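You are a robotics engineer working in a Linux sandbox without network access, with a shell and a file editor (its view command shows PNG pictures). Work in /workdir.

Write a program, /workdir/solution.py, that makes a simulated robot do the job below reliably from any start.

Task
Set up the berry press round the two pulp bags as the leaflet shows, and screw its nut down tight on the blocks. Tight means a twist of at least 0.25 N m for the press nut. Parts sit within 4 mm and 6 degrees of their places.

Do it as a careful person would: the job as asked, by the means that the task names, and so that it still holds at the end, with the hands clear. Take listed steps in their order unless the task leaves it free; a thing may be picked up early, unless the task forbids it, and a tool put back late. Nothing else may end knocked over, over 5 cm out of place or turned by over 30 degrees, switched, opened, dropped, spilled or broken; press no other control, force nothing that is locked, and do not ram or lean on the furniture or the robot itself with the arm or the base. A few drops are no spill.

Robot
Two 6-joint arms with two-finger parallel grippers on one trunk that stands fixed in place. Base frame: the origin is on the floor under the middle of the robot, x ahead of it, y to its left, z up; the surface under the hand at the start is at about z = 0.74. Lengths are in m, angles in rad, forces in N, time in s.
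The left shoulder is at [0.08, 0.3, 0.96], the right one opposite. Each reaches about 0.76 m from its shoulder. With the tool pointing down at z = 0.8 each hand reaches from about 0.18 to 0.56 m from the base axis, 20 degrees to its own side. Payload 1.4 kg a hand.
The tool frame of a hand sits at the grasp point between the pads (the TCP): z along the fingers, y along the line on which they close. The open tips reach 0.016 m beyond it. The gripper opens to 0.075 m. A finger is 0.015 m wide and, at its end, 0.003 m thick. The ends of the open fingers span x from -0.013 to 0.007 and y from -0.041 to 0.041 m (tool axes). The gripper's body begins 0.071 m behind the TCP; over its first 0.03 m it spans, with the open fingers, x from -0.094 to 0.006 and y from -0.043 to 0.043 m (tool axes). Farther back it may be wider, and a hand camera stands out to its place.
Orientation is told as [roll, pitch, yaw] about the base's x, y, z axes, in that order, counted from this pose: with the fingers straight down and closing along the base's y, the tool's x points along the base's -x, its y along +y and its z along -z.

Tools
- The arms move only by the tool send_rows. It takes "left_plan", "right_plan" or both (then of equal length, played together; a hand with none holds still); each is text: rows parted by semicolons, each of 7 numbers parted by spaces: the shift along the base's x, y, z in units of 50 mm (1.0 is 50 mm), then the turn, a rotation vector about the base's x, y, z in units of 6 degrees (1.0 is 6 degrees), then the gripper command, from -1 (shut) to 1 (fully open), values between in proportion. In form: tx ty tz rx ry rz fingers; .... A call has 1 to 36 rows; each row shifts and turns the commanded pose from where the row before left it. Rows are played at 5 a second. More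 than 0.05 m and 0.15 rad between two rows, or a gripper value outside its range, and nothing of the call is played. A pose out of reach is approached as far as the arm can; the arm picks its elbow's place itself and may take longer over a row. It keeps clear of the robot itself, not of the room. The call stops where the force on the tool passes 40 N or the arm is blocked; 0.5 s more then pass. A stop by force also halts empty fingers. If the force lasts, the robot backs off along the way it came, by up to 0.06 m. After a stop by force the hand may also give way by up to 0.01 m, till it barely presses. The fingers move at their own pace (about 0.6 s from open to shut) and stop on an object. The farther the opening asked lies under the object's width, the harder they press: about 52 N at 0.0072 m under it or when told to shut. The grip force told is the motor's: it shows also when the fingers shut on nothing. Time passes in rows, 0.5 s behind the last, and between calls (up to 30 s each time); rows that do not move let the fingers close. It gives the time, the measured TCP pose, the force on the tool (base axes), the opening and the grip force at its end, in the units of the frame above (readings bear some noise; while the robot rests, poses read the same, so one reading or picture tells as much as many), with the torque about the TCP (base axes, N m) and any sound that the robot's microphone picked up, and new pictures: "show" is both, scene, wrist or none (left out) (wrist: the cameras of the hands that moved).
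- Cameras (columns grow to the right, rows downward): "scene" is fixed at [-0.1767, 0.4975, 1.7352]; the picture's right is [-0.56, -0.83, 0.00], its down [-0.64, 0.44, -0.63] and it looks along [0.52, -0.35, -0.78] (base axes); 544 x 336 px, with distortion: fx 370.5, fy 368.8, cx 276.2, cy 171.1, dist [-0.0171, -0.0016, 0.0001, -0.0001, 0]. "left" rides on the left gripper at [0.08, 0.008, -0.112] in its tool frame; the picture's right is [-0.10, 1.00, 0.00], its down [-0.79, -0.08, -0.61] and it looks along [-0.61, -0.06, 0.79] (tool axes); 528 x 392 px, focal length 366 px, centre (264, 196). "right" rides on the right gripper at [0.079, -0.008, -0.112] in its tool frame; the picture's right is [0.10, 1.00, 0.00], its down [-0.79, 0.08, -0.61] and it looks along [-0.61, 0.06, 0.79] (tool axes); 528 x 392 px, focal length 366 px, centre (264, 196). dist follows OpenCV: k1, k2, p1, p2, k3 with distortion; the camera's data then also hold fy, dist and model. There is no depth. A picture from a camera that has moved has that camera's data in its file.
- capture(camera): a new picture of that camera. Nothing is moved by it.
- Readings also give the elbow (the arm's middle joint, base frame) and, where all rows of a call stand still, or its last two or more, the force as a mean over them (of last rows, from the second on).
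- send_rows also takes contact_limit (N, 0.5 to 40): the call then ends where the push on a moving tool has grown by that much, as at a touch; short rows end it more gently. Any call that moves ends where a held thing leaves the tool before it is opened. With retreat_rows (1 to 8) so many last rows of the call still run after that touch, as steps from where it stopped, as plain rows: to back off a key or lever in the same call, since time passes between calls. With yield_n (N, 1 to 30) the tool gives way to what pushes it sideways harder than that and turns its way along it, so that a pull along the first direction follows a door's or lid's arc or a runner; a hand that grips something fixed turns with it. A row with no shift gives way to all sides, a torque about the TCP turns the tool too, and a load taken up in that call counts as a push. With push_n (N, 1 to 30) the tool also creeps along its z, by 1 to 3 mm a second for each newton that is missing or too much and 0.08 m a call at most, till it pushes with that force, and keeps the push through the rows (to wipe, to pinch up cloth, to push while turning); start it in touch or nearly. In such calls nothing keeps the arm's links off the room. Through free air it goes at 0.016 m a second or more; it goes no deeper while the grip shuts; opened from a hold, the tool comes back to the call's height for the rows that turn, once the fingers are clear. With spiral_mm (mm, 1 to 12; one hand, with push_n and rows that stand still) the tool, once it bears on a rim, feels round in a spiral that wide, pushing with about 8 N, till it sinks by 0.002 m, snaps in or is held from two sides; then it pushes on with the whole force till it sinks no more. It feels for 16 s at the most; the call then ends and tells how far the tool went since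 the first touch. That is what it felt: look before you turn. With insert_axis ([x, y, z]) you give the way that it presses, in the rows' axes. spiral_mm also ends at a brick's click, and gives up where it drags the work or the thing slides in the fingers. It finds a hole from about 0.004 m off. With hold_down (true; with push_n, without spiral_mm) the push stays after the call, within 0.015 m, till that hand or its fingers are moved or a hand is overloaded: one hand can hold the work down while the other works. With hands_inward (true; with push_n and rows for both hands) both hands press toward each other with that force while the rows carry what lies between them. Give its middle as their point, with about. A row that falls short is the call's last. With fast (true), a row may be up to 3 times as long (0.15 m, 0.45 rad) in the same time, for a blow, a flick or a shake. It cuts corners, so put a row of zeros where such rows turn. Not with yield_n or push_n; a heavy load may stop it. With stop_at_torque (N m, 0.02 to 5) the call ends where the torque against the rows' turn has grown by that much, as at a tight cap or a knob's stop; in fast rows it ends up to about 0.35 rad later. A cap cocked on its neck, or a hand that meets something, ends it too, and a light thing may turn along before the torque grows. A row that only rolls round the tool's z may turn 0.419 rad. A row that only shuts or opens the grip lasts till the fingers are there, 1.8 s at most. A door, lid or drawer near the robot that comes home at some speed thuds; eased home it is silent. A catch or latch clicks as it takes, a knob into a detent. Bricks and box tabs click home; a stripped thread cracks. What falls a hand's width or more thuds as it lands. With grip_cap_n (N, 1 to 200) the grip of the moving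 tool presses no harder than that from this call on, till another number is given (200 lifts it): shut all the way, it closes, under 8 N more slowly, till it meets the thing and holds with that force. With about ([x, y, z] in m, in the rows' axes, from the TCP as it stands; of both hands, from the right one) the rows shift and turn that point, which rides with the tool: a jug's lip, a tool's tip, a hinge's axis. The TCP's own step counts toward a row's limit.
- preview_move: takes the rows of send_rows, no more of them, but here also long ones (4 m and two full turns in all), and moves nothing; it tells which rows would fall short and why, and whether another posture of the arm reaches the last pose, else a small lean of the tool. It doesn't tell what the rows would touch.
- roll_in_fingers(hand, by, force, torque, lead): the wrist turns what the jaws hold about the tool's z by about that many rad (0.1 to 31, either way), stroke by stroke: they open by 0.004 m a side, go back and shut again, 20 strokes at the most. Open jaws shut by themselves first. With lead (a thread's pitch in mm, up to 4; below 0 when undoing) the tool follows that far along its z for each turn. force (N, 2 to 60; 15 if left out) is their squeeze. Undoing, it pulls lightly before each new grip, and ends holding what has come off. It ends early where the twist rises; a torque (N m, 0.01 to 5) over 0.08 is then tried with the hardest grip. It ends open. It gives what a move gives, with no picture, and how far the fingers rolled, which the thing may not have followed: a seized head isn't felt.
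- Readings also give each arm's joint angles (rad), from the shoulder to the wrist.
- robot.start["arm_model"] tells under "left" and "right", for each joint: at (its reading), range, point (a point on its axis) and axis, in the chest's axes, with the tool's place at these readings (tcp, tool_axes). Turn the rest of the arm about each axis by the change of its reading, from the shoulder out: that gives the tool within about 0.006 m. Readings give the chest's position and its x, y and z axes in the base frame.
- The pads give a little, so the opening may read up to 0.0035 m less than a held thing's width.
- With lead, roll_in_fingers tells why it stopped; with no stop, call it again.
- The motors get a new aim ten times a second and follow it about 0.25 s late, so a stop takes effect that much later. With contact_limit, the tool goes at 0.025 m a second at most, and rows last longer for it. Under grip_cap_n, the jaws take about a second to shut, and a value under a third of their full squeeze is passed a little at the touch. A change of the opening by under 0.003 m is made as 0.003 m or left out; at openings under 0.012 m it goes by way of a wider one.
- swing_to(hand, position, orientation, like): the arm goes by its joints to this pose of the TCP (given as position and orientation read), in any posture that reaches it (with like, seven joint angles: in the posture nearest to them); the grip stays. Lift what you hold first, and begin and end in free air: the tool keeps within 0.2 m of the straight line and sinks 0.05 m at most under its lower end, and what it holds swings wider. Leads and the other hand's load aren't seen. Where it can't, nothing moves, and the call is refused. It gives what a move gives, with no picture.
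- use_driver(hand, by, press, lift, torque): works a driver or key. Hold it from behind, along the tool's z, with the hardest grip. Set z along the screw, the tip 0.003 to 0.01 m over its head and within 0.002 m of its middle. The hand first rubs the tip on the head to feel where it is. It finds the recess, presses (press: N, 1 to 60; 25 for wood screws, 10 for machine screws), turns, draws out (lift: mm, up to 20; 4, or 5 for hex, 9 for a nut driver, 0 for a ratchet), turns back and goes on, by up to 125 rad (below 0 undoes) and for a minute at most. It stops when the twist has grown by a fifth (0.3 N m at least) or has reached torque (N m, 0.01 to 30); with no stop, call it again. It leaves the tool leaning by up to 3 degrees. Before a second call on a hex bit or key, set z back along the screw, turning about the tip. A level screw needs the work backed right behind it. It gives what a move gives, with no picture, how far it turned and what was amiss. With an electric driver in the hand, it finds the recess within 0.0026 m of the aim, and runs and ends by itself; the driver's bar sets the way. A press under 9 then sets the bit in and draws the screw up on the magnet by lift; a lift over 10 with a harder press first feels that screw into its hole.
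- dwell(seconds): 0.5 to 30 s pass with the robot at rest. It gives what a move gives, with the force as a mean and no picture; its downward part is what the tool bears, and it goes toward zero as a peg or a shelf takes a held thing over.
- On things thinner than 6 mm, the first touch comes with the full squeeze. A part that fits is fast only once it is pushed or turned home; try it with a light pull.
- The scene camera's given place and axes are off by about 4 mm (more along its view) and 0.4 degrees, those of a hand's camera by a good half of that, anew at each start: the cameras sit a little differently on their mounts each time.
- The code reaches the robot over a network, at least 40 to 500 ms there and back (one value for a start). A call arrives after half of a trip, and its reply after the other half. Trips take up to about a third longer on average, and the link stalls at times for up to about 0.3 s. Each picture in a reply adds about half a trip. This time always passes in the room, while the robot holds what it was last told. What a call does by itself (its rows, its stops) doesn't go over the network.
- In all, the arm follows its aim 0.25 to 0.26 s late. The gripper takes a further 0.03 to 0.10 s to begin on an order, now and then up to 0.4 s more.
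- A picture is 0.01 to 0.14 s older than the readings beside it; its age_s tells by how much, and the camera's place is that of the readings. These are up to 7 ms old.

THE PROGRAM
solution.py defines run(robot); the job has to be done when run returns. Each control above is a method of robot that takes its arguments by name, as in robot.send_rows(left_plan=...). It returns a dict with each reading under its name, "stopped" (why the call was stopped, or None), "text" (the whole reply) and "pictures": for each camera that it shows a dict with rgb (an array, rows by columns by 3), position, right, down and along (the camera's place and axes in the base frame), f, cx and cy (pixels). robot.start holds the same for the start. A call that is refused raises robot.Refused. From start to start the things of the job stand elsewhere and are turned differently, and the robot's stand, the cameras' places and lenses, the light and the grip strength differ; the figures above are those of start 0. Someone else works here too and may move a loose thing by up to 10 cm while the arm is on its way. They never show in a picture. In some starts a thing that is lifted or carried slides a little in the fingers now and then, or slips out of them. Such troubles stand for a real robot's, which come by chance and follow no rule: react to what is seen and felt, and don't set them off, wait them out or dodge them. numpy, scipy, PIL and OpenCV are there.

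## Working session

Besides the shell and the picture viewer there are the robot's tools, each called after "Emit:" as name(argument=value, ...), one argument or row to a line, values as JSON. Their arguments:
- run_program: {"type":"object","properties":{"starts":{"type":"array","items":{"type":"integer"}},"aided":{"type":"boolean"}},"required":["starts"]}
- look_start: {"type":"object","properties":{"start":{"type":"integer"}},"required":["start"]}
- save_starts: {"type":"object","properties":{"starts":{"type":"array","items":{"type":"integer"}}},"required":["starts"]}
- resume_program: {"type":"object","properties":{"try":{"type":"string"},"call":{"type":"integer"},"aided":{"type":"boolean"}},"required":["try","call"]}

Start 0 reads:
clock: 0.0
left_position: [0.4001, 0.3015, 0.8852]
left_orientation: [0.009, -0.007, -0.012]
left_contact_force: [-0.6, 0.2, 0.7]
left_wrist_torque: [0.04, 0.0, -0.01]
left_opening: 0.075
left_grip_force: 0.1
left_joint angles: [0.002, 0.471, 0.0, 1.62, 1.044, 1.58, -0.01]
left_elbow: [0.2, 0.3001, 1.1949]
right_position: [0.4, -0.2998, 0.8845]
right_orientation: [0.007, -0.009, 0.007]
right_contact_force: [-1.5, -0.4, 0.0]
right_wrist_torque: [0.01, -0.01, -0.02]
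right_opening: 0.075
right_grip_force: 0.0
right_joint angles: [-0.002, 0.471, 0.0, 1.621, 1.04, 1.564, -0.009]
right_elbow: [0.2, -0.3, 1.195]
chest position: [-0.0, -0.0001, 0.9599]
chest axes: [[1.0, 0.0, 0.0], [0.0, 1.0, 0.0], [0.0, 0.0, 1.0]]
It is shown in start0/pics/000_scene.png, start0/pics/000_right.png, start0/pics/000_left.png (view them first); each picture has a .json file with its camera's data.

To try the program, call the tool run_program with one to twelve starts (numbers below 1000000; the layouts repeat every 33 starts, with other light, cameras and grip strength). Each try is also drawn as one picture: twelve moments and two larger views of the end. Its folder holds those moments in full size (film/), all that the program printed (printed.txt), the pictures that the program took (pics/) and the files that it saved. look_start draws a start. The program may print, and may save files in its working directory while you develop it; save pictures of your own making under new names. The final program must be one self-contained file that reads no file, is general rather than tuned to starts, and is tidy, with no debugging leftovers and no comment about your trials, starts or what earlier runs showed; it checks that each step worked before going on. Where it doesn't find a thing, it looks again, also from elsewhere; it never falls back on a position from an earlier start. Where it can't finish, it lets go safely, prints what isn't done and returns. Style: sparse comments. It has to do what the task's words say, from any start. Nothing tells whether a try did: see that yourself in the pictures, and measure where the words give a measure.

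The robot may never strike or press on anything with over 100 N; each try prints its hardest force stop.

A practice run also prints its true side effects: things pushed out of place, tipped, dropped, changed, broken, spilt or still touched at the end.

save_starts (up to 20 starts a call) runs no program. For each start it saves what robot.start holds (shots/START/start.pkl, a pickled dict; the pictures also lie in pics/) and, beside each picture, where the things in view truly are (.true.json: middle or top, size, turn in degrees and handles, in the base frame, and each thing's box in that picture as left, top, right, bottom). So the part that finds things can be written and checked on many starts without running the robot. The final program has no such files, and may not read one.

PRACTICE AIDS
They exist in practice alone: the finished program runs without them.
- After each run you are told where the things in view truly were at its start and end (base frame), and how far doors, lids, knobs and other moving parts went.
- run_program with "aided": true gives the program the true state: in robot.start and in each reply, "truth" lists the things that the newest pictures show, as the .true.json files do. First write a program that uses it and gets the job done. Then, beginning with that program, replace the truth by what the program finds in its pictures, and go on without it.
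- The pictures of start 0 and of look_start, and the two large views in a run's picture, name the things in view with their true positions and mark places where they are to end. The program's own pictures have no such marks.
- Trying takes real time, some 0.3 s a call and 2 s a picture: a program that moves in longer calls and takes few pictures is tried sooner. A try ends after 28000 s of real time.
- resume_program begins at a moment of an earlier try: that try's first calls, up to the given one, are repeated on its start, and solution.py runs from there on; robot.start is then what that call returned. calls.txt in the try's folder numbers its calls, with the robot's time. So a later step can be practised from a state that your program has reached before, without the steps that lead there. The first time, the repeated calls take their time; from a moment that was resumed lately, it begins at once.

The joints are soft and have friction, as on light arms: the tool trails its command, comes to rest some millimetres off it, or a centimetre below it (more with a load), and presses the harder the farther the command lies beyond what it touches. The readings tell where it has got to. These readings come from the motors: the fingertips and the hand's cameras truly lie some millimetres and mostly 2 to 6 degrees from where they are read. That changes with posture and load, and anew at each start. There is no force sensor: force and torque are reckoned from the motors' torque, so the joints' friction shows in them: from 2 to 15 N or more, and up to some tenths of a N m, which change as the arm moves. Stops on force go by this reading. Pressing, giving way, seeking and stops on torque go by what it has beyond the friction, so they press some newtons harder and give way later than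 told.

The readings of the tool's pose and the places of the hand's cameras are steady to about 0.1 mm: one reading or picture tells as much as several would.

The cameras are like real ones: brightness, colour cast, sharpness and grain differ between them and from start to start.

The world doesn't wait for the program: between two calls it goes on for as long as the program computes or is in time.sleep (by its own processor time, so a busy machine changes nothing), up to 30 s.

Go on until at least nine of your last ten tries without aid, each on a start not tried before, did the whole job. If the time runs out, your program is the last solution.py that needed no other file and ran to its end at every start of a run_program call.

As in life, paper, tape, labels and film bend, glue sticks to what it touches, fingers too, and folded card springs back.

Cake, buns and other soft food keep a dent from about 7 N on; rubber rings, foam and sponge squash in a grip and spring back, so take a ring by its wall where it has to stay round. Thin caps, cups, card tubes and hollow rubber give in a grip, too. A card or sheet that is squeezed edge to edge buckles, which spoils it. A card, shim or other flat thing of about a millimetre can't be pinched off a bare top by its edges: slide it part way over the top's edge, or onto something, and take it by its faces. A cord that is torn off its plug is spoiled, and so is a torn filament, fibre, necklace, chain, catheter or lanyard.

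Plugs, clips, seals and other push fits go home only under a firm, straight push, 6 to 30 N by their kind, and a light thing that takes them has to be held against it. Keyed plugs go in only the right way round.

```bash
cd /workdir; ls -laR . | head -50; for f in start0/pics/*.json; do echo $f; cat $f; echo; done; nproc; free -g; python3 -c "import cv2, scipy, numpy; print(cv2.__version__, scipy.__version__, numpy.__version__)"; pip list 2>/dev/null
```

```text
.:
total 16
drwxr-xr-x  4 agent agent 4096 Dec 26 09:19 .
drwxr-xr-x 22 root  root  4096 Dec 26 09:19 ..
drwxr-xr-x  2 agent agent 4096 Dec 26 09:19 pics
drwxr-xr-x  3 agent agent 4096 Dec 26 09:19 start0

./pics:
total 8
drwxr-xr-x 2 agent agent 4096 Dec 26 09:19 .
drwxr-xr-x 4 agent agent 4096 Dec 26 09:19 ..

./start0:
total 12
drwxr-xr-x 3 agent agent 4096 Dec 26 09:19 .
drwxr-xr-x 4 agent agent 4096 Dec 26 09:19 ..
drwxr-xr-x 2 agent agent 4096 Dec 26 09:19 pics

./start0/pics:
total 772
drwxr-xr-x 2 agent agent   4096 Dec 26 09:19 .
drwxr-xr-x 3 agent agent   4096 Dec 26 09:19 ..
-rw-r--r-- 1 agent agent    199 Jan  1  1970 000_left.json
-rw-r--r-- 1 agent agent 243329 Jan  1  1970 000_left.png
-rw-r--r-- 1 agent agent    198 Jan  1  1970 000_right.json
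-rw-r--r-- 1 agent agent 246029 Jan  1  1970 000_right.png
-rw-r--r-- 1 agent agent    277 Jan  1  1970 000_scene.json
-rw-r--r-- 1 agent agent 273833 Jan  1  1970 000_scene.png
start0/pics/000_left.json
{"position": [0.3203, 0.3094, 0.9962], "right": [0.1107, 0.9938, 0.0104], "down": [0.7815, -0.0935, 0.6168], "along": [0.6139, -0.0602, -0.7871], "f": 366.2, "cx": 264.0, "cy": 196.0, "age_s": 0.045}
start0/pics/000_right.json
{"position": [0.3193, -0.3089, 0.9949], "right": [-0.1035, 0.9946, 0.0072], "down": [0.7817, 0.077, 0.6188], "along": [0.6149, 0.0697, -0.7855], "f": 366.2, "cx": 264.0, "cy": 196.0, "age_s": 0.029}
start0/pics/000_scene.json
{"position": [-0.1767, 0.4975, 1.7352], "right": [-0.5647, -0.8253, 0.0], "down": [-0.6438, 0.4405, -0.6257], "along": [0.5164, -0.3533, -0.78], "f": 370.5, "cx": 276.2, "cy": 171.1, "fy": 368.8, "dist": [-0.0171, -0.0016, 0.0001, -0.0001, 0], "model": "radial", "age_s": 0.04}
2
               total        used        free      shared  buff/cache   available
Mem:               3           0           3           0           0           3
Swap:              0           0           0
4.12.0 1.16.1 2.3.5
```

View /workdir/start0/pics/000_scene.png

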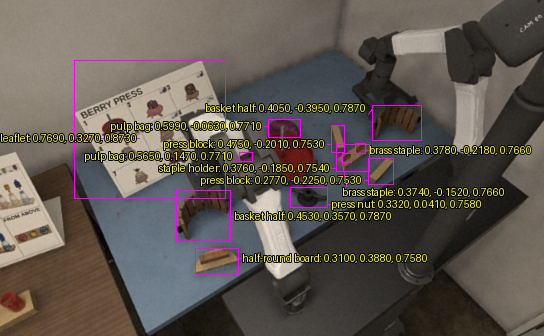

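View /workdir/start0/pics/000_right.png

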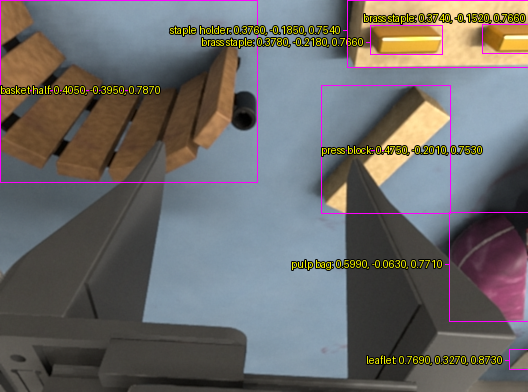

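View /workdir/start0/pics/000_left.png

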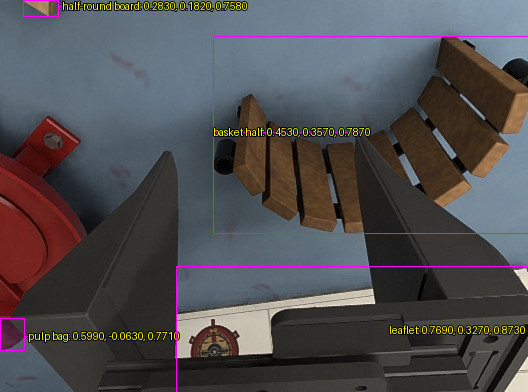

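Emit:
save_starts(
  starts=[0,1,2,3,4,5,6,7,8,9,10,11,12,13,14,15,16,17,18,19],
)

```text
shots/0: start.pkl, pics/000_scene.true.json, pics/000_right.true.json, pics/000_left.true.json
shots/1: start.pkl, pics/000_scene.true.json, pics/000_right.true.json, pics/000_left.true.json
shots/2: start.pkl, pics/000_scene.true.json, pics/000_right.true.json, pics/000_left.true.json
shots/3: start.pkl, pics/000_scene.true.json, pics/000_right.true.json, pics/000_left.true.json
shots/4: start.pkl, pics/000_scene.true.json, pics/000_right.true.json, pics/000_left.true.json
shots/5: start.pkl, pics/000_scene.true.json, pics/000_right.true.json, pics/000_left.true.json
shots/6: start.pkl, pics/000_scene.true.json, pics/000_right.true.json, pics/000_left.true.json
shots/7: start.pkl, pics/000_scene.true.json, pics/000_right.true.json, pics/000_left.true.json
shots/8: start.pkl, pics/000_scene.true.json, pics/000_right.true.json, pics/000_left.true.json
shots/9: start.pkl, pics/000_scene.true.json, pics/000_right.true.json, pics/000_left.true.json
shots/10: start.pkl, pics/000_scene.true.json, pics/000_right.true.json, pics/000_left.true.json
shots/11: start.pkl, pics/000_scene.true.json, pics/000_right.true.json, pics/000_left.true.json
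shots/12: start.pkl, pics/000_scene.true.json, pics/000_right.true.json, pics/000_left.true.json
shots/13: start.pkl, pics/000_scene.true.json, pics/000_right.true.json, pics/000_left.true.json
shots/14: start.pkl, pics/000_scene.true.json, pics/000_right.true.json, pics/000_left.true.json
shots/15: start.pkl, pics/000_scene.true.json, pics/000_right.true.json, pics/000_left.true.json
shots/16: start.pkl, pics/000_scene.true.json, pics/000_right.true.json, pics/000_left.true.json
shots/17: start.pkl, pics/000_scene.true.json, pics/000_right.true.json, pics/000_left.true.json
shots/18: start.pkl, pics/000_scene.true.json, pics/000_right.true.json, pics/000_left.true.json
shots/19: start.pkl, pics/000_scene.true.json, pics/000_right.true.json, pics/000_left.true.json
```

```bash
cd /workdir; ls -R shots/0; for f in shots/0/pics/*.true.json; do echo $f; cat $f; echo; done; python3 -c "
import pickle
d=pickle.load(open('shots/0/start.pkl','rb'))
for k,v in d.items():
    if k=='pictures':
        for c,p in v.items(): print(c,{a:(b if a!='rgb' else b.shape) for a,b in p.items()})
    else: print(k,':',v)
"
```

```text
shots/0:
pics
start.pkl

shots/0/pics:
000_left.json
000_left.png
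000_left.true.json
000_right.json
000_right.png
000_right.true.json
000_scene.json
000_scene.png
000_scene.true.json
shots/0/pics/000_left.true.json
{"time_s": 0.0, "things": [{"name": "pulp bag", "centre": [0.599, -0.063, 0.771], "size": [0.052, 0.123, 0.062], "yaw": -63.0, "tilt": 0, "foot_top_z": [0.74, 0.802], "box": [0, 318, 24, 350]}, {"name": "basket half", "centre": [0.405, -0.395, 0.787], "size": [0.072, 0.181, 0.095], "yaw": -22.0, "tilt": 0, "foot_top_z": [0.74, 0.835]}, {"name": "brass staple", "centre": [0.378, -0.218, 0.766], "size": [0.034, 0.01, 0.044], "yaw": -86.0, "tilt": 0, "foot_top_z": [0.744, 0.788]}, {"name": "half-round board", "centre": [0.283, 0.182, 0.758], "size": [0.054, 0.126, 0.036], "yaw": -121.0, "tilt": 0, "foot_top_z": [0.74, 0.776], "box": [23, 0, 58, 16]}, {"name": "press block", "centre": [0.277, -0.225, 0.753], "size": [0.11, 0.026, 0.026], "yaw": -76.0, "tilt": 0, "foot_top_z": [0.74, 0.766]}, {"name": "pulp bag", "centre": [0.565, 0.147, 0.771], "size": [0.052, 0.123, 0.062], "yaw": 44.0, "tilt": 0, "foot_top_z": [0.74, 0.802]}, {"name": "basket half", "centre": [0.453, 0.357, 0.787], "size": [0.072, 0.181, 0.095], "yaw": 7.0, "tilt": 0, "foot_top_z": [0.74, 0.835], "box": [213, 36, 528, 233]}, {"name": "brass staple", "centre": [0.374, -0.152, 0.766], "size": [0.034, 0.01, 0.044], "yaw": -86.0, "tilt": 0, "foot_top_z": [0.744, 0.788]}, {"name": "half-round board", "centre": [0.31, 0.388, 0.758], "size": [0.054, 0.126, 0.036], "yaw": -17.0, "tilt": 0, "foot_top_z": [0.74, 0.776]}, {"name": "press block", "centre": [0.475, -0.201, 0.753], "size": [0.11, 0.026, 0.026], "yaw": 152.0, "tilt": 0, "foot_top_z": [0.74, 0.766]}, {"name": "press nut", "centre": [0.332, 0.041, 0.758], "size": [0.12, 0.068, 0.036], "yaw": -142.0, "tilt": 0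, "foot_top_z": [0.74, 0.776]}, {"name": "staple holder", "centre": [0.376, -0.185, 0.754], "size": [0.112, 0.04, 0.028], "yaw": -86.0, "tilt": 0, "foot_top_z": [0.74, 0.768]}, {"name": "leaflet", "centre": [0.769, 0.327, 0.873], "size": [0.42, 0.193, 0.265], "yaw": -87.0, "tilt": 0, "foot_top_z": [0.74, 1.005], "box": [176, 266, 528, 392]}]}
shots/0/pics/000_right.true.json
{"time_s": 0.0, "things": [{"name": "pulp bag", "centre": [0.599, -0.063, 0.771], "size": [0.052, 0.123, 0.062], "yaw": -63.0, "tilt": 0, "foot_top_z": [0.74, 0.802], "box": [449, 212, 528, 321]}, {"name": "basket half", "centre": [0.405, -0.395, 0.787], "size": [0.072, 0.181, 0.095], "yaw": -22.0, "tilt": 0, "foot_top_z": [0.74, 0.835], "box": [0, 0, 257, 182]}, {"name": "brass staple", "centre": [0.378, -0.218, 0.766], "size": [0.034, 0.01, 0.044], "yaw": -86.0, "tilt": 0, "foot_top_z": [0.744, 0.788], "box": [370, 25, 442, 54]}, {"name": "half-round board", "centre": [0.283, 0.182, 0.758], "size": [0.054, 0.126, 0.036], "yaw": -121.0, "tilt": 0, "foot_top_z": [0.74, 0.776]}, {"name": "press block", "centre": [0.277, -0.225, 0.753], "size": [0.11, 0.026, 0.026], "yaw": -76.0, "tilt": 0, "foot_top_z": [0.74, 0.766]}, {"name": "pulp bag", "centre": [0.565, 0.147, 0.771], "size": [0.052, 0.123, 0.062], "yaw": 44.0, "tilt": 0, "foot_top_z": [0.74, 0.802]}, {"name": "basket half", "centre": [0.453, 0.357, 0.787], "size": [0.072, 0.181, 0.095], "yaw": 7.0, "tilt": 0, "foot_top_z": [0.74, 0.835]}, {"name": "brass staple", "centre": [0.374, -0.152, 0.766], "size": [0.034, 0.01, 0.044], "yaw": -86.0, "tilt": 0, "foot_top_z": [0.744, 0.788], "box": [482, 24, 528, 53]}, {"name": "half-round board", "centre": [0.31, 0.388, 0.758], "size": [0.054, 0.126, 0.036], "yaw": -17.0, "tilt": 0, "foot_top_z": [0.74, 0.776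]}, {"name": "press block", "centre": [0.475, -0.201, 0.753], "size": [0.11, 0.026, 0.026], "yaw": 152.0, "tilt": 0, "foot_top_z": [0.74, 0.766], "box": [321, 85, 450, 213]}, {"name": "press nut", "centre": [0.332, 0.041, 0.758], "size": [0.12, 0.068, 0.036], "yaw": -142.0, "tilt": 0, "foot_top_z": [0.74, 0.776]}, {"name": "staple holder", "centre": [0.376, -0.185, 0.754], "size": [0.112, 0.04, 0.028], "yaw": -86.0, "tilt": 0, "foot_top_z": [0.74, 0.768], "box": [347, 0, 528, 67]}, {"name": "leaflet", "centre": [0.769, 0.327, 0.873], "size": [0.42, 0.193, 0.265], "yaw": -87.0, "tilt": 0, "foot_top_z": [0.74, 1.005], "box": [509, 349, 528, 369]}]}
shots/0/pics/000_scene.true.json
{"time_s": 0.0, "things": [{"name": "pulp bag", "centre": [0.599, -0.063, 0.771], "size": [0.052, 0.123, 0.062], "yaw": -63.0, "tilt": 0, "foot_top_z": [0.74, 0.802], "box": [268, 119, 300, 137]}, {"name": "basket half", "centre": [0.405, -0.395, 0.787], "size": [0.072, 0.181, 0.095], "yaw": -22.0, "tilt": 0, "foot_top_z": [0.74, 0.835], "box": [372, 105, 421, 140]}, {"name": "brass staple", "centre": [0.378, -0.218, 0.766], "size": [0.034, 0.01, 0.044], "yaw": -86.0, "tilt": 0, "foot_top_z": [0.744, 0.788], "box": [355, 143, 365, 153]}, {"name": "half-round board", "centre": [0.283, 0.182, 0.758], "size": [0.054, 0.126, 0.036], "yaw": -121.0, "tilt": 0, "foot_top_z": [0.74, 0.776]}, {"name": "press block", "centre": [0.277, -0.225, 0.753], "size": [0.11, 0.026, 0.026], "yaw": -76.0, "tilt": 0, "foot_top_z": [0.74, 0.766], "box": [368, 158, 393, 184]}, {"name": "pulp bag", "centre": [0.565, 0.147, 0.771], "size": [0.052, 0.123, 0.062], "yaw": 44.0, "tilt": 0, "foot_top_z": [0.74, 0.802], "box": [239, 152, 252, 161]}, {"name": "basket half", "centre": [0.453, 0.357, 0.787], "size": [0.072, 0.181,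 0.095], "yaw": 7.0, "tilt": 0, "foot_top_z": [0.74, 0.835], "box": [176, 190, 230, 241]}, {"name": "brass staple", "centre": [0.374, -0.152, 0.766], "size": [0.034, 0.01, 0.044], "yaw": -86.0, "tilt": 0, "foot_top_z": [0.744, 0.788], "box": [342, 153, 351, 162]}, {"name": "half-round board", "centre": [0.31, 0.388, 0.758], "size": [0.054, 0.126, 0.036], "yaw": -17.0, "tilt": 0, "foot_top_z": [0.74, 0.776], "box": [195, 248, 238, 274]}, {"name": "press block", "centre": [0.475, -0.201, 0.753], "size": [0.11, 0.026, 0.026], "yaw": 152.0, "tilt": 0, "foot_top_z": [0.74, 0.766], "box": [331, 125, 344, 152]}, {"name": "press nut", "centre": [0.332, 0.041, 0.758], "size": [0.12, 0.068, 0.036], "yaw": -142.0, "tilt": 0, "foot_top_z": [0.74, 0.776], "box": [290, 187, 327, 207]}, {"name": "staple holder", "centre": [0.376, -0.185, 0.754], "size": [0.112, 0.04, 0.028], "yaw": -86.0, "tilt": 0, "foot_top_z": [0.74, 0.768], "box": [336, 144, 369, 171]}, {"name": "leaflet", "centre": [0.769, 0.327, 0.873], "size": [0.42, 0.193, 0.265], "yaw": -87.0, "tilt": 0, "foot_top_z": [0.74, 1.005], "box": [74, 60, 225, 198]}]}
stopped : None
text : clock: 0.0
left_position: [0.4001, 0.3015, 0.8852]
left_orientation: [0.009, -0.007, -0.012]
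left_contact_force: [-0.6, 0.2, 0.7]
left_wrist_torque: [0.04, 0.0, -0.01]
left_opening: 0.075
left_grip_force: 0.1
left_joint angles: [0.002, 0.471, 0.0, 1.62, 1.044, 1.58, -0.01]
left_elbow: [0.2, 0.3001, 1.1949]
right_position: [0.4, -0.2998, 0.8845]
right_orientation: [0.007, -0.009, 0.007]
right_contact_force: [-1.5, -0.4, 0.0]
right_wrist_torque: [0.01, -0.01, -0.02]
right_opening: 0.075
right_grip_force: 0.0
right_joint angles: [-0.002, 0.471, 0.0, 1.621, 1.04, 1.564, -0.009]
right_elbow: [0.2, -0.3, 1.195]
chest position: [-0.0, -0.0001, 0.9599]
chest axes: [[1.0, 0.0, 0.0], [0.0, 1.0, 0.0], [0.0, 0.0, 1.0]]
clock : 0.0
left_position : [0.4001, 0.3015, 0.8852]
left_orientation : [0.009, -0.007, -0.012]
left_contact_force : [-0.6, 0.2, 0.7]
left_wrist_torque : [0.04, 0.0, -0.01]
left_opening : 0.075
left_grip_force : 0.1
left_joint angles : [0.002, 0.471, 0.0, 1.62, 1.044, 1.58, -0.01]
left_elbow : [0.2, 0.3001, 1.1949]
right_position : [0.4, -0.2998, 0.8845]
right_orientation : [0.007, -0.009, 0.007]
right_contact_force : [-1.5, -0.4, 0.0]
right_wrist_torque : [0.01, -0.01, -0.02]
right_opening : 0.075
right_grip_force : 0.0
right_joint angles : [-0.002, 0.471, 0.0, 1.621, 1.04, 1.564, -0.009]
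right_elbow : [0.2, -0.3, 1.195]
chest position : [-0.0, -0.0001, 0.9599]
chest axes : [[1.0, 0.0, 0.0], [0.0, 1.0, 0.0], [0.0, 0.0, 1.0]]
scene {'position': array([-0.1767,  0.4975,  1.7352]), 'right': array([-0.5647, -0.8253,  0.    ]), 'down': array([-0.6438,  0.4405, -0.6257]), 'along': array([ 0.5164, -0.3533, -0.78  ]), 'f': 370.5, 'cx': 276.2, 'cy': 171.1, 'fy': 368.8, 'dist': array([-0.0171, -0.0016,  0.0001, -0.0001,  0.    ]), 'model': 'radial', 'age_s': 0.04, 'rgb': (336, 544, 3)}
right {'position': array([ 0.3193, -0.3089,  0.9949]), 'right': array([-0.1035,  0.9946,  0.0072]), 'down': array([0.7817, 0.077 , 0.6188]), 'along': array([ 0.6149,  0.0697, -0.7855]), 'f': 366.2, 'cx': 264.0, 'cy': 196.0, 'age_s': 0.029, 'rgb': (392, 528, 3)}
left {'position': array([0.3203, 0.3094, 0.9962]), 'right': array([0.1107, 0.9938, 0.0104]), 'down': array([ 0.7815, -0.0935,  0.6168]), 'along': array([ 0.6139, -0.0602, -0.7871]), 'f': 366.2, 'cx': 264.0, 'cy': 196.0, 'age_s': 0.045, 'rgb': (392, 528, 3)}
arm_model : {'left': {'at': [0.00192, 0.47072, 0.0, 1.61967, 1.04388, 1.57987, -0.01047], 'range': [[-2.58309, 3.01942], [-1.53589, 2.05949], [0.0, 0.0], [0.03491, 3.05433], [-1.53589, 1.53589], [0.03491, 3.10669], [-2.05949, 2.05949]], 'point': [[0.06, 0.3, -0.0409], [0.08, 0.2999, 0.0], [0.08, 0.2999, 0.0], [0.1997, 0.2997, 0.2353], [0.4422, 0.2993, 0.1657], [0.4822, 0.2992, 0.092], [0.443, 0.2996, 0.0564]], 'axis': [[0.0, 0.0, -1.0], [0.0019, 1.0, 0.0], [0.0, 0.0, 0.0], [0.0019, 1.0, 0.0], [0.0019, 1.0, 0.0], [1.0, -0.0019, 0.0073], [-0.0073, -0.009, 0.9999]], 'slides': [False, False, False, False, False, False, False], 'tcp': [0.3999, 0.3013, -0.0749], 'tool_axes': [[-0.9999, 0.0124, -0.0072], [0.0123, 0.9999, 0.0091], [0.0073, 0.009, -0.9999]]}, 'right': {'at': [-0.00157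, 0.47141, 0.0, 1.62124, 1.04091, 1.56364, -0.0082], 'range': [[-2.58309, 3.01942], [-1.53589, 2.05949], [0.0, 0.0], [0.03491, 3.05433], [-1.53589, 1.53589], [0.03491, 3.10669], [-2.05949, 2.05949]], 'point': [[0.06, -0.3, -0.0409], [0.08, -0.3, 0.0], [0.08, -0.3, 0.0], [0.1999, -0.3002, 0.2352], [0.4422, -0.3006, 0.1651], [0.4823, -0.3006, 0.0914], [0.4431, -0.3003, 0.0558]], 'axis': [[0.0, 0.0, 1.0], [0.0015, 1.0, 0.0], [0.0, 0.0, 0.0], [0.0015, 1.0, 0.0], [0.0015, 1.0, 0.0], [-1.0, 0.0015, -0.0081], [0.0081, 0.0072, -0.9999]], 'slides': [False, False, False, False, False, False, False], 'tcp': [0.4001, -0.2997, -0.0755], 'tool_axes': [[-0.9999, -0.0067, -0.0081], [-0.0068, 1.0, 0.0071], [0.0081, 0.0072, -0.9999]]}}
```

Emit:
save_starts(
  starts=[20,21,22,23,24,25,26,27,28,29,30,31,32],
)

```text
shots/20: start.pkl, pics/000_scene.true.json, pics/000_right.true.json, pics/000_left.true.json
shots/21: start.pkl, pics/000_scene.true.json, pics/000_right.true.json, pics/000_left.true.json
shots/22: start.pkl, pics/000_scene.true.json, pics/000_right.true.json, pics/000_left.true.json
shots/23: start.pkl, pics/000_scene.true.json, pics/000_right.true.json, pics/000_left.true.json
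shots/24: start.pkl, pics/000_scene.true.json, pics/000_right.true.json, pics/000_left.true.json
shots/25: start.pkl, pics/000_scene.true.json, pics/000_right.true.json, pics/000_left.true.json
shots/26: start.pkl, pics/000_scene.true.json, pics/000_right.true.json, pics/000_left.true.json
shots/27: start.pkl, pics/000_scene.true.json, pics/000_right.true.json, pics/000_left.true.json
shots/28: start.pkl, pics/000_scene.true.json, pics/000_right.true.json, pics/000_left.true.json
shots/29: start.pkl, pics/000_scene.true.json, pics/000_right.true.json, pics/000_left.true.json
shots/30: start.pkl, pics/000_scene.true.json, pics/000_right.true.json, pics/000_left.true.json
shots/31: start.pkl, pics/000_scene.true.json, pics/000_right.true.json, pics/000_left.true.json
shots/32: start.pkl, pics/000_scene.true.json, pics/000_right.true.json, pics/000_left.true.json
```

```bash
cd /workdir; mkdir -p v; python3 -c "
import cv2
im=cv2.imread('shots/0/pics/000_scene.png')
cv2.imwrite('v/a.png',cv2.resize(im,None,fx=3,fy=3,interpolation=cv2.INTER_CUBIC))
import numpy as np
ims=[cv2.imread(f'shots/{i}/pics/000_scene.png') for i in range(1,13)]
cv2.imwrite('v/b.png',np.vstack([np.hstack(ims[i:i+3]) for i in range(0,12,3)]))
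"
```

```text
(no output)
```

View /workdir/v/a.png

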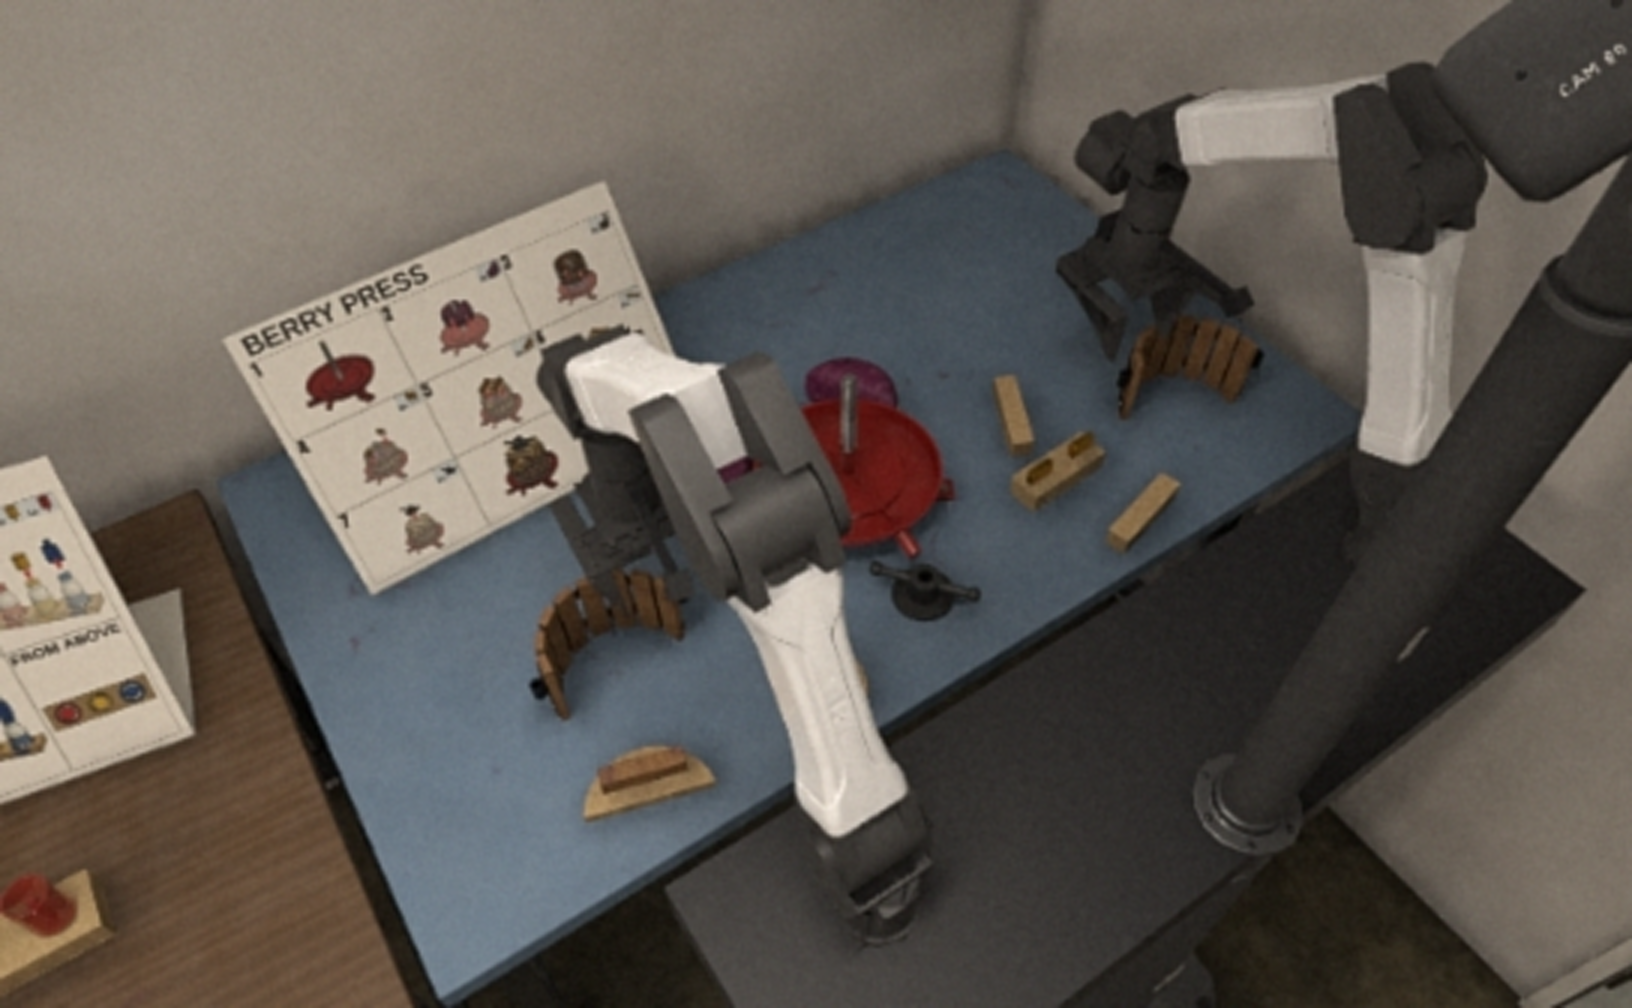

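View /workdir/v/b.png

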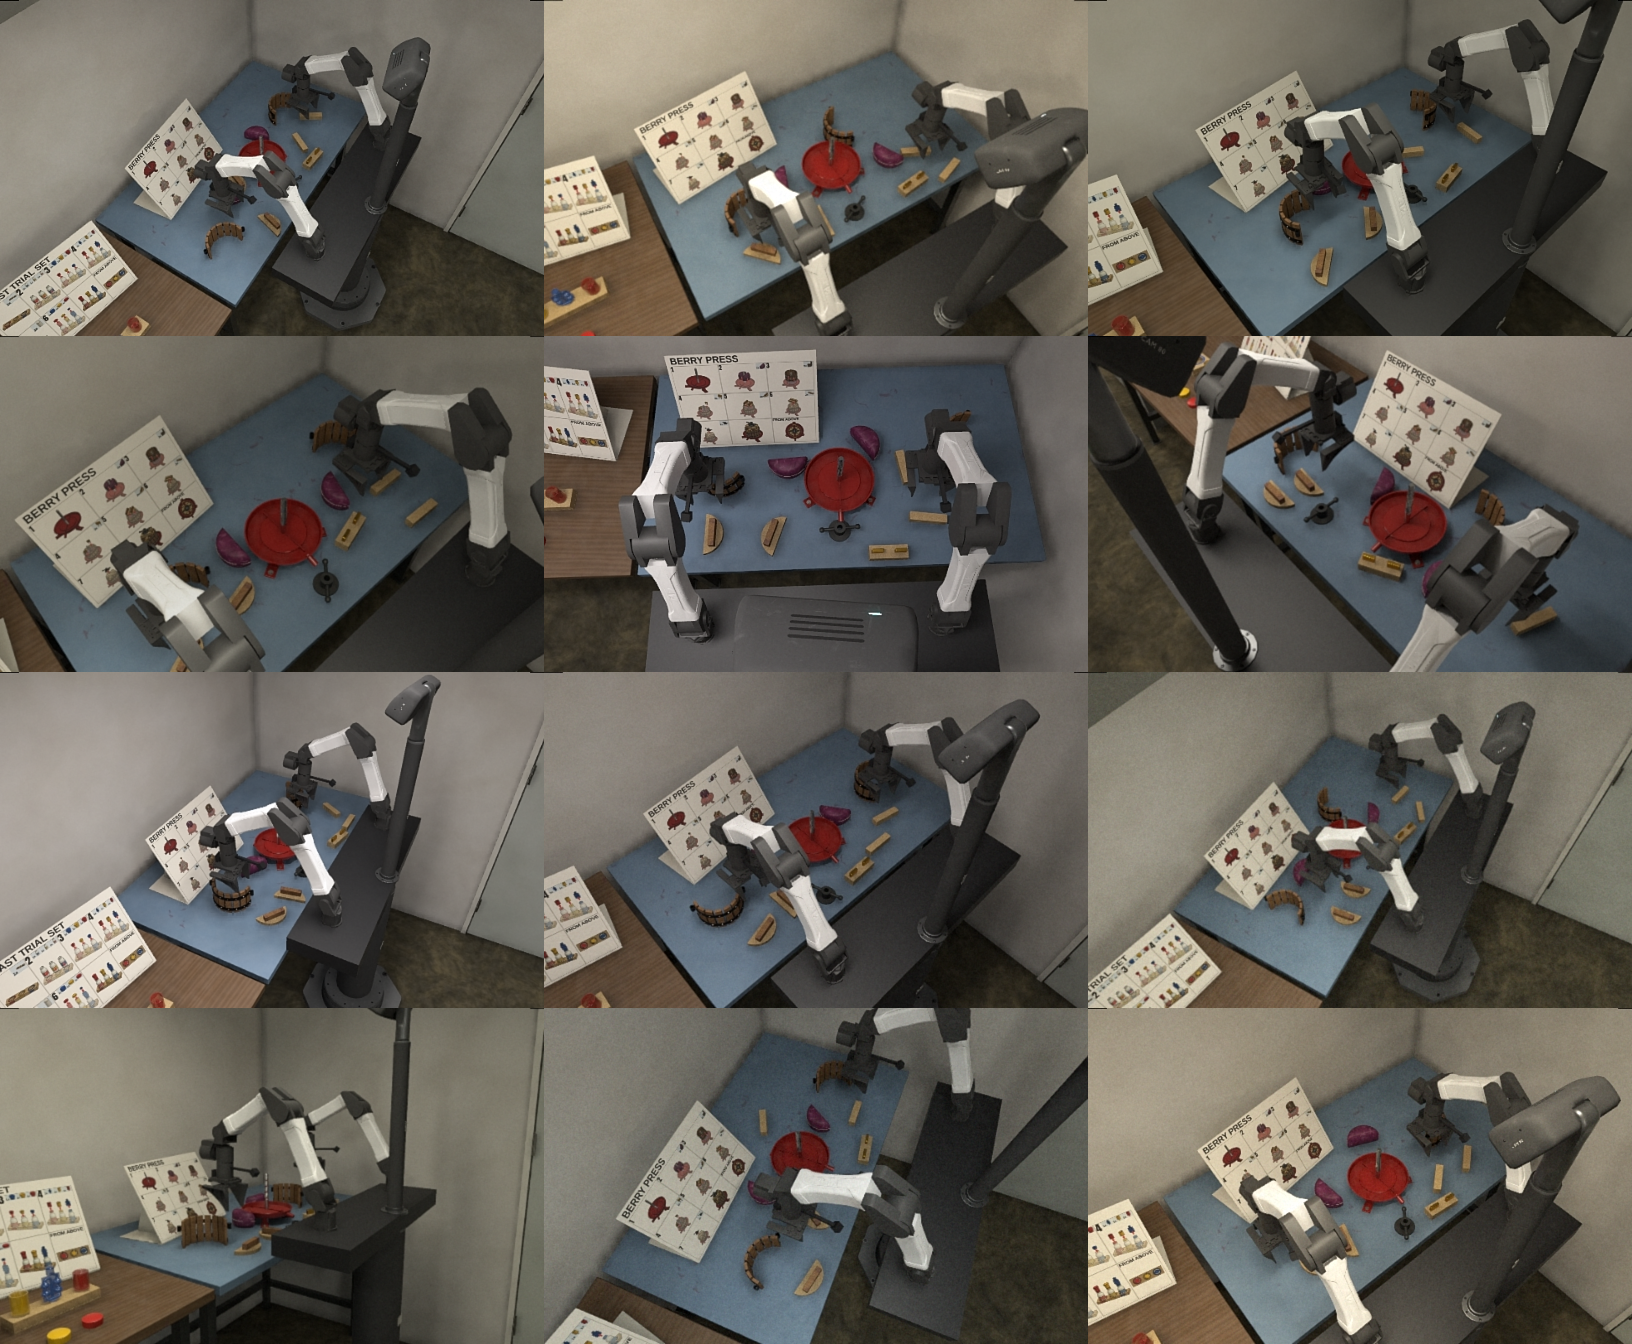

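```bash
cd /workdir; python3 -c "
import cv2,json,pickle
import numpy as np
ims=[cv2.imread(f'shots/{i}/pics/000_scene.png') for i in range(13,33)]
print(set(i.shape for i in ims))
ims=[cv2.resize(i,(408,252),interpolation=cv2.INTER_AREA) for i in ims]
cv2.imwrite('v/b.png',np.vstack([np.hstack(ims[i:i+4]) for i in range(0,20,4)]))
for i in range(33):
    t=json.load(open(f'shots/{i}/pics/000_scene.true.json'))['things']
    d=pickle.load(open(f'shots/{i}/start.pkl','rb'))
    t.sort(key=lambda a:a['name'])
    print(i,' '.join('%s(%.2f,%.2f,%d)'%(a['name'].split()[-1][:4],a['centre'][0],a['centre'][1],a['yaw']) for a in t if a['name']!='brass staple'), t[0]['foot_top_z'][0], np.round(d['pictures']['scene']['position'],2), round(d['pictures']['scene']['f']), d['pictures']['left']['f'])
"
```

```text
{(336, 544, 3)}
0 half(0.41,-0.40,-22) half(0.45,0.36,7) boar(0.28,0.18,-121) boar(0.31,0.39,-17) leaf(0.77,0.33,-87) bloc(0.28,-0.23,-76) bloc(0.47,-0.20,152) nut(0.33,0.04,-142) bag(0.60,-0.06,-63) bag(0.56,0.15,44) hold(0.38,-0.18,-86) 0.74 [-0.18  0.5   1.74] 370 366.2
1 half(0.60,-0.33,0) half(0.41,0.40,-23) boar(0.29,0.22,-107) boar(0.53,0.12,-113) leaf(0.77,0.22,-85) bloc(0.41,-0.21,-33) bloc(0.44,-0.39,33) nut(0.32,0.02,-112) bag(0.59,-0.15,-76) bag(0.51,0.22,93) hold(0.31,-0.16,-95) 0.74 [-0.2   1.01  2.32] 445 366.2
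2 half(0.72,-0.12,87) half(0.59,0.34,29) boar(0.43,0.13,83) boar(0.43,0.33,-47) bloc(0.37,-0.39,-71) bloc(0.50,-0.34,-115) nut(0.40,0.00,114) bag(0.53,-0.21,114) bag(0.62,0.17,69) hold(0.39,-0.24,-83) 0.74 [-0.2   0.51  2.05] 445 366.2
3 half(0.59,-0.34,-117) half(0.49,0.36,45) boar(0.33,0.18,-129) boar(0.31,0.40,43) leaf(0.76,0.25,-80) bloc(0.40,-0.39,172) bloc(0.48,-0.14,57) nut(0.33,0.00,0) bag(0.71,-0.10,137) bag(0.55,0.19,180) hold(0.30,-0.14,-78) 0.74 [-0.32  0.79  1.81] 445 366.2
4 half(0.62,-0.43,-57) half(0.55,0.24,2) boar(0.42,0.13,-164) boar(0.39,0.31,-155) leaf(0.78,0.22,-81) bloc(0.29,-0.42,88) bloc(0.43,-0.43,-91) nut(0.32,-0.06,-42) bag(0.50,-0.27,70) bag(0.55,0.07,88) hold(0.38,-0.22,-74) 0.74 [0.03 0.37 1.81] 445 366.2
5 half(0.62,-0.43,73) half(0.50,0.31,156) boar(0.34,0.14,70) boar(0.34,0.31,-91) leaf(0.73,0.20,-89) bloc(0.54,-0.27,-171) bloc(0.37,-0.33,82) nut(0.34,-0.07,94) bag(0.63,-0.17,-56) bag(0.54,0.08,-177) hold(0.27,-0.20,-90) 0.74 [-0.01 -0.    1.96] 421 366.2
6 half(0.64,-0.12,-61) half(0.44,0.47,95) boar(0.39,0.35,174) boar(0.29,0.37,178) leaf(0.73,0.21,-90) bloc(0.47,-0.24,-15) bloc(0.52,-0.36,160) nut(0.35,0.23,-180) bag(0.43,-0.14,79) bag(0.54,0.17,-62) hold(0.35,-0.01,-63) 0.74 [-0.08 -0.42  1.72] 436 366.2
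7 half(0.53,-0.45,-146) half(0.47,0.30,98) boar(0.28,0.15,-78) boar(0.28,0.29,146) leaf(0.70,0.16,-90) bloc(0.24,-0.40,-91) bloc(0.35,-0.46,-31) nut(0.29,0.00,77) bag(0.42,-0.26,39) bag(0.49,0.09,-32) hold(0.23,-0.26,-102) 0.74 [-0.22  1.28  1.99] 445 366.2
8 half(0.57,-0.37,56) half(0.47,0.39,162) boar(0.37,0.20,-88) boar(0.33,0.33,-163) leaf(0.77,0.20,-81) bloc(0.33,-0.20,-89) bloc(0.40,-0.32,-99) nut(0.30,0.09,19) bag(0.53,-0.16,125) bag(0.55,0.17,103) hold(0.29,-0.06,-87) 0.74 [-0.28  0.66  2.02] 445 366.2
9 half(0.66,-0.08,56) half(0.52,0.41,-90) boar(0.35,0.22,101) boar(0.33,0.34,97) leaf(0.75,0.27,-90) bloc(0.29,-0.29,122) bloc(0.41,-0.34,-99) bag(0.46,-0.15,-151) bag(0.58,0.25,8) hold(0.29,-0.14,-103) 0.74 [-0.13  1.01  2.29] 445 366.2
10 half(0.54,-0.28,-94) half(0.50,0.34,-46) boar(0.34,0.16,103) boar(0.33,0.31,-175) leaf(0.74,0.24,-82) bloc(0.34,-0.27,57) bloc(0.40,-0.41,162) nut(0.31,0.04,-95) bag(0.62,-0.15,180) bag(0.53,0.11,71) hold(0.33,-0.14,-108) 0.74 [-0.51  1.43  1.25] 445 366.2
11 half(0.57,-0.38,-53) half(0.51,0.42,3) boar(0.42,0.22,59) boar(0.34,0.41,168) leaf(0.80,0.28,-89) bloc(0.74,-0.08,-61) bloc(0.42,-0.25,94) bag(0.56,-0.15,57) bag(0.61,0.21,88) hold(0.34,-0.10,-80) 0.74 [0.24 0.58 1.81] 335 366.2
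12 half(0.53,-0.44,-137) half(0.54,0.23,171) boar(0.38,0.12,73) boar(0.40,0.24,78) leaf(0.77,0.12,-78) bloc(0.37,-0.29,-51) bloc(0.36,-0.44,129) nut(0.30,-0.07,141) bag(0.69,-0.21,-21) bag(0.55,0.06,93) airl(0.47,0.73,-90) hold(0.28,-0.22,-96) 0.74 [-0.19  0.51  2.  ] 445 366.2
13 half(0.57,-0.32,-54) half(0.49,0.39,128) boar(0.35,0.21,61) boar(0.30,0.41,-105) leaf(0.76,0.30,-82) bloc(0.41,-0.36,-87) bloc(0.62,-0.09,162) nut(0.34,0.02,76) bag(0.44,-0.13,49) bag(0.52,0.20,83) hold(0.33,-0.13,-106) 0.74 [-0.64  0.89  2.14] 445 366.2
14 half(0.59,-0.33,-96) half(0.55,0.38,173) boar(0.33,0.26,65) boar(0.38,0.41,-114) leaf(0.76,0.37,-89) bloc(0.51,-0.20,-10) bloc(0.39,-0.31,-153) nut(0.32,-0.01,23) bag(0.62,-0.07,145) bag(0.52,0.18,75) hold(0.34,-0.15,-84) 0.74 [0.   0.61 1.75] 376 366.2
15 half(0.63,-0.31,-65) half(0.50,0.36,119) boar(0.38,0.10,90) boar(0.32,0.30,57) leaf(0.72,0.22,-86) bloc(0.37,-0.37,60) bloc(0.40,-0.48,151) nut(0.35,-0.09,84) bag(0.45,-0.24,-61) bag(0.48,0.20,-104) hold(0.27,-0.15,-89) 0.74 [-0.47  1.07  2.01] 445 366.2
16 half(0.59,-0.31,125) half(0.54,0.40,14) boar(0.37,0.21,94) boar(0.35,0.35,72) leaf(0.74,0.32,-89) bloc(0.33,-0.18,108) bloc(0.33,-0.32,-127) nut(0.32,0.02,-51) bag(0.56,-0.15,87) bag(0.55,0.17,80) hold(0.40,-0.15,-98) 0.74 [-0.26  0.65  1.47] 399 366.2
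17 half(0.52,-0.44,7) half(0.43,0.38,-121) boar(0.34,0.14,-42) boar(0.34,0.26,89) leaf(0.72,0.26,-72) bloc(0.27,-0.31,-92) bloc(0.38,-0.41,92) nut(0.30,-0.04,159) bag(0.46,-0.21,-77) bag(0.59,-0.14,159) hold(0.33,-0.21,-89) 0.74 [0.03 0.45 1.8 ] 384 366.2
18 half(0.48,-0.40,17) half(0.50,0.38,38) boar(0.37,0.16,81) boar(0.32,0.31,99) leaf(0.76,0.26,-84) bloc(0.37,-0.35,76) bloc(0.50,-0.18,63) nut(0.32,-0.04,-3) bag(0.73,-0.09,-64) bag(0.56,0.11,37) hold(0.30,-0.23,-91) 0.74 [-0.19  1.01  2.24] 445 366.2
19 half(0.42,-0.44,-127) half(0.58,0.32,113) boar(0.37,0.18,103) boar(0.39,0.35,-6) leaf(0.82,0.28,-82) bloc(0.37,-0.30,-179) bloc(0.43,-0.10,81) nut(0.35,0.05,-72) bag(0.54,-0.23,-17) bag(0.57,0.16,46) hold(0.35,-0.18,-70) 0.74 [-0.58  0.98  2.03] 445 366.2
20 half(0.71,-0.26,96) half(0.47,0.42,-176) boar(0.41,0.23,91) boar(0.34,0.43,151) leaf(0.78,0.27,-83) bloc(0.34,-0.33,-73) bloc(0.56,-0.29,97) bag(0.49,-0.12,116) bag(0.56,0.19,-102) hold(0.31,-0.14,-87) 0.74 [-0.45  0.99  2.17] 445 366.2
21 half(0.59,-0.37,162) half(0.54,0.33,92) boar(0.42,0.19,56) boar(0.37,0.35,133) leaf(0.82,0.28,-79) bloc(0.43,-0.39,21) bloc(0.75,-0.13,119) nut(0.39,0.04,52) bag(0.48,-0.20,103) bag(0.60,0.18,-69) hold(0.32,-0.17,-87) 0.74 [-0.4   0.79  2.29] 445 366.2
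22 half(0.56,-0.35,-174) half(0.51,0.36,47) boar(0.33,0.13,-89) boar(0.34,0.28,-135) leaf(0.77,0.19,-80) bloc(0.34,-0.47,-67) bloc(0.48,-0.36,-91) nut(0.34,0.02,167) bag(0.60,-0.15,17) bag(0.51,0.15,-80) hold(0.28,-0.23,-94) 0.74 [-0.32  0.54  1.98] 445 366.2
23 half(0.62,-0.30,105) half(0.56,0.37,106) boar(0.36,0.21,77) boar(0.40,0.40,161) leaf(0.82,0.30,-84) bloc(0.35,-0.43,71) bloc(0.46,-0.31,-76) nut(0.37,0.08,130) bag(0.44,-0.15,-165) bag(0.58,0.22,85) hold(0.34,-0.17,-104) 0.74 [-0.66  1.52  2.29] 445 366.2
24 half(0.44,-0.31,163) half(0.53,0.38,97) boar(0.32,0.17,-44) boar(0.34,0.40,-34) leaf(0.77,0.19,-85) bloc(0.27,-0.33,-86) bloc(0.40,-0.16,-170) nut(0.32,0.01,81) bag(0.63,-0.19,112) bag(0.48,0.23,-67) hold(0.28,-0.15,-98) 0.74 [-0.43  0.69  2.34] 445 366.2
25 half(0.57,-0.39,-26) half(0.50,0.30,63) boar(0.31,0.24,-165) boar(0.47,0.16,-109) leaf(0.77,0.28,-77) bloc(0.29,-0.38,-77) bloc(0.42,-0.41,-84) nut(0.33,-0.03,28) bag(0.41,-0.20,-108) bag(0.61,-0.10,93) hold(0.30,-0.21,-93) 0.74 [-0.48  0.94  2.16] 445 366.2
26 half(0.53,-0.28,-108) half(0.45,0.34,-121) boar(0.39,0.11,-103) boar(0.38,0.21,-84) leaf(0.79,0.23,-78) bloc(0.64,-0.40,144) bloc(0.39,-0.15,176) nut(0.34,-0.04,72) bag(0.69,-0.23,-3) bag(0.56,0.12,144) hold(0.38,-0.32,-82) 0.74 [-0.05  0.35  1.8 ] 424 366.2
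27 half(0.60,-0.37,6) half(0.56,0.34,87) boar(0.35,0.23,27) boar(0.45,0.47,-110) leaf(0.80,0.34,-87) bloc(0.44,-0.40,-15) bloc(0.38,-0.22,-105) nut(0.39,0.08,-137) bag(0.68,-0.07,173) bag(0.49,0.23,119) hold(0.39,-0.08,-74) 0.74 [ 0.2  -0.25  1.94] 374 366.2
28 half(0.39,-0.25,21) half(0.54,0.31,19) boar(0.32,0.15,85) boar(0.34,0.28,14) leaf(0.77,0.15,-82) bloc(0.27,-0.45,-109) bloc(0.52,-0.40,-17) nut(0.32,-0.01,-35) bag(0.60,-0.21,-32) bag(0.51,0.12,66) hold(0.28,-0.25,-89) 0.74 [-0.03 -0.07  2.24] 445 366.2
29 half(0.49,-0.39,-129) half(0.47,0.34,-96) boar(0.34,0.17,-60) boar(0.30,0.35,-21) leaf(0.75,0.31,-85) bloc(0.32,-0.42,52) bloc(0.41,-0.23,84) nut(0.34,-0.02,80) bag(0.55,-0.18,69) bag(0.55,0.17,-78) hold(0.34,-0.22,-88) 0.74 [-0.64  0.84  2.19] 445 366.2
30 half(0.72,-0.34,-120) half(0.57,0.37,-178) boar(0.36,0.36,96) boar(0.38,0.27,69) leaf(0.81,0.21,-79) bloc(0.35,-0.25,-125) bloc(0.40,-0.07,-96) nut(0.37,0.07,-58) bag(0.57,-0.12,-90) bag(0.56,0.22,78) hold(0.32,-0.10,-87) 0.74 [-0.1   0.63  2.12] 445 366.2
31 half(0.51,-0.35,-174) half(0.56,0.32,61) boar(0.38,0.10,108) boar(0.39,0.31,-17) bloc(0.45,-0.52,149) bloc(0.36,-0.37,-109) nut(0.37,-0.02,156) bag(0.65,-0.26,37) bag(0.58,0.14,-127) hold(0.38,-0.20,-78) 0.74 [-0.22  0.5   2.  ] 445 366.2
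32 half(0.53,-0.28,4) half(0.55,0.51,-150) boar(0.37,0.33,-148) boar(0.40,0.49,86) leaf(0.81,0.43,-81) bloc(0.35,-0.27,75) bloc(0.43,-0.23,109) nut(0.38,0.13,-27) bag(0.61,-0.01,-41) bag(0.58,0.32,78) hold(0.47,-0.07,-103) 0.74 [-0.33  0.65  1.96] 445 366.2
```

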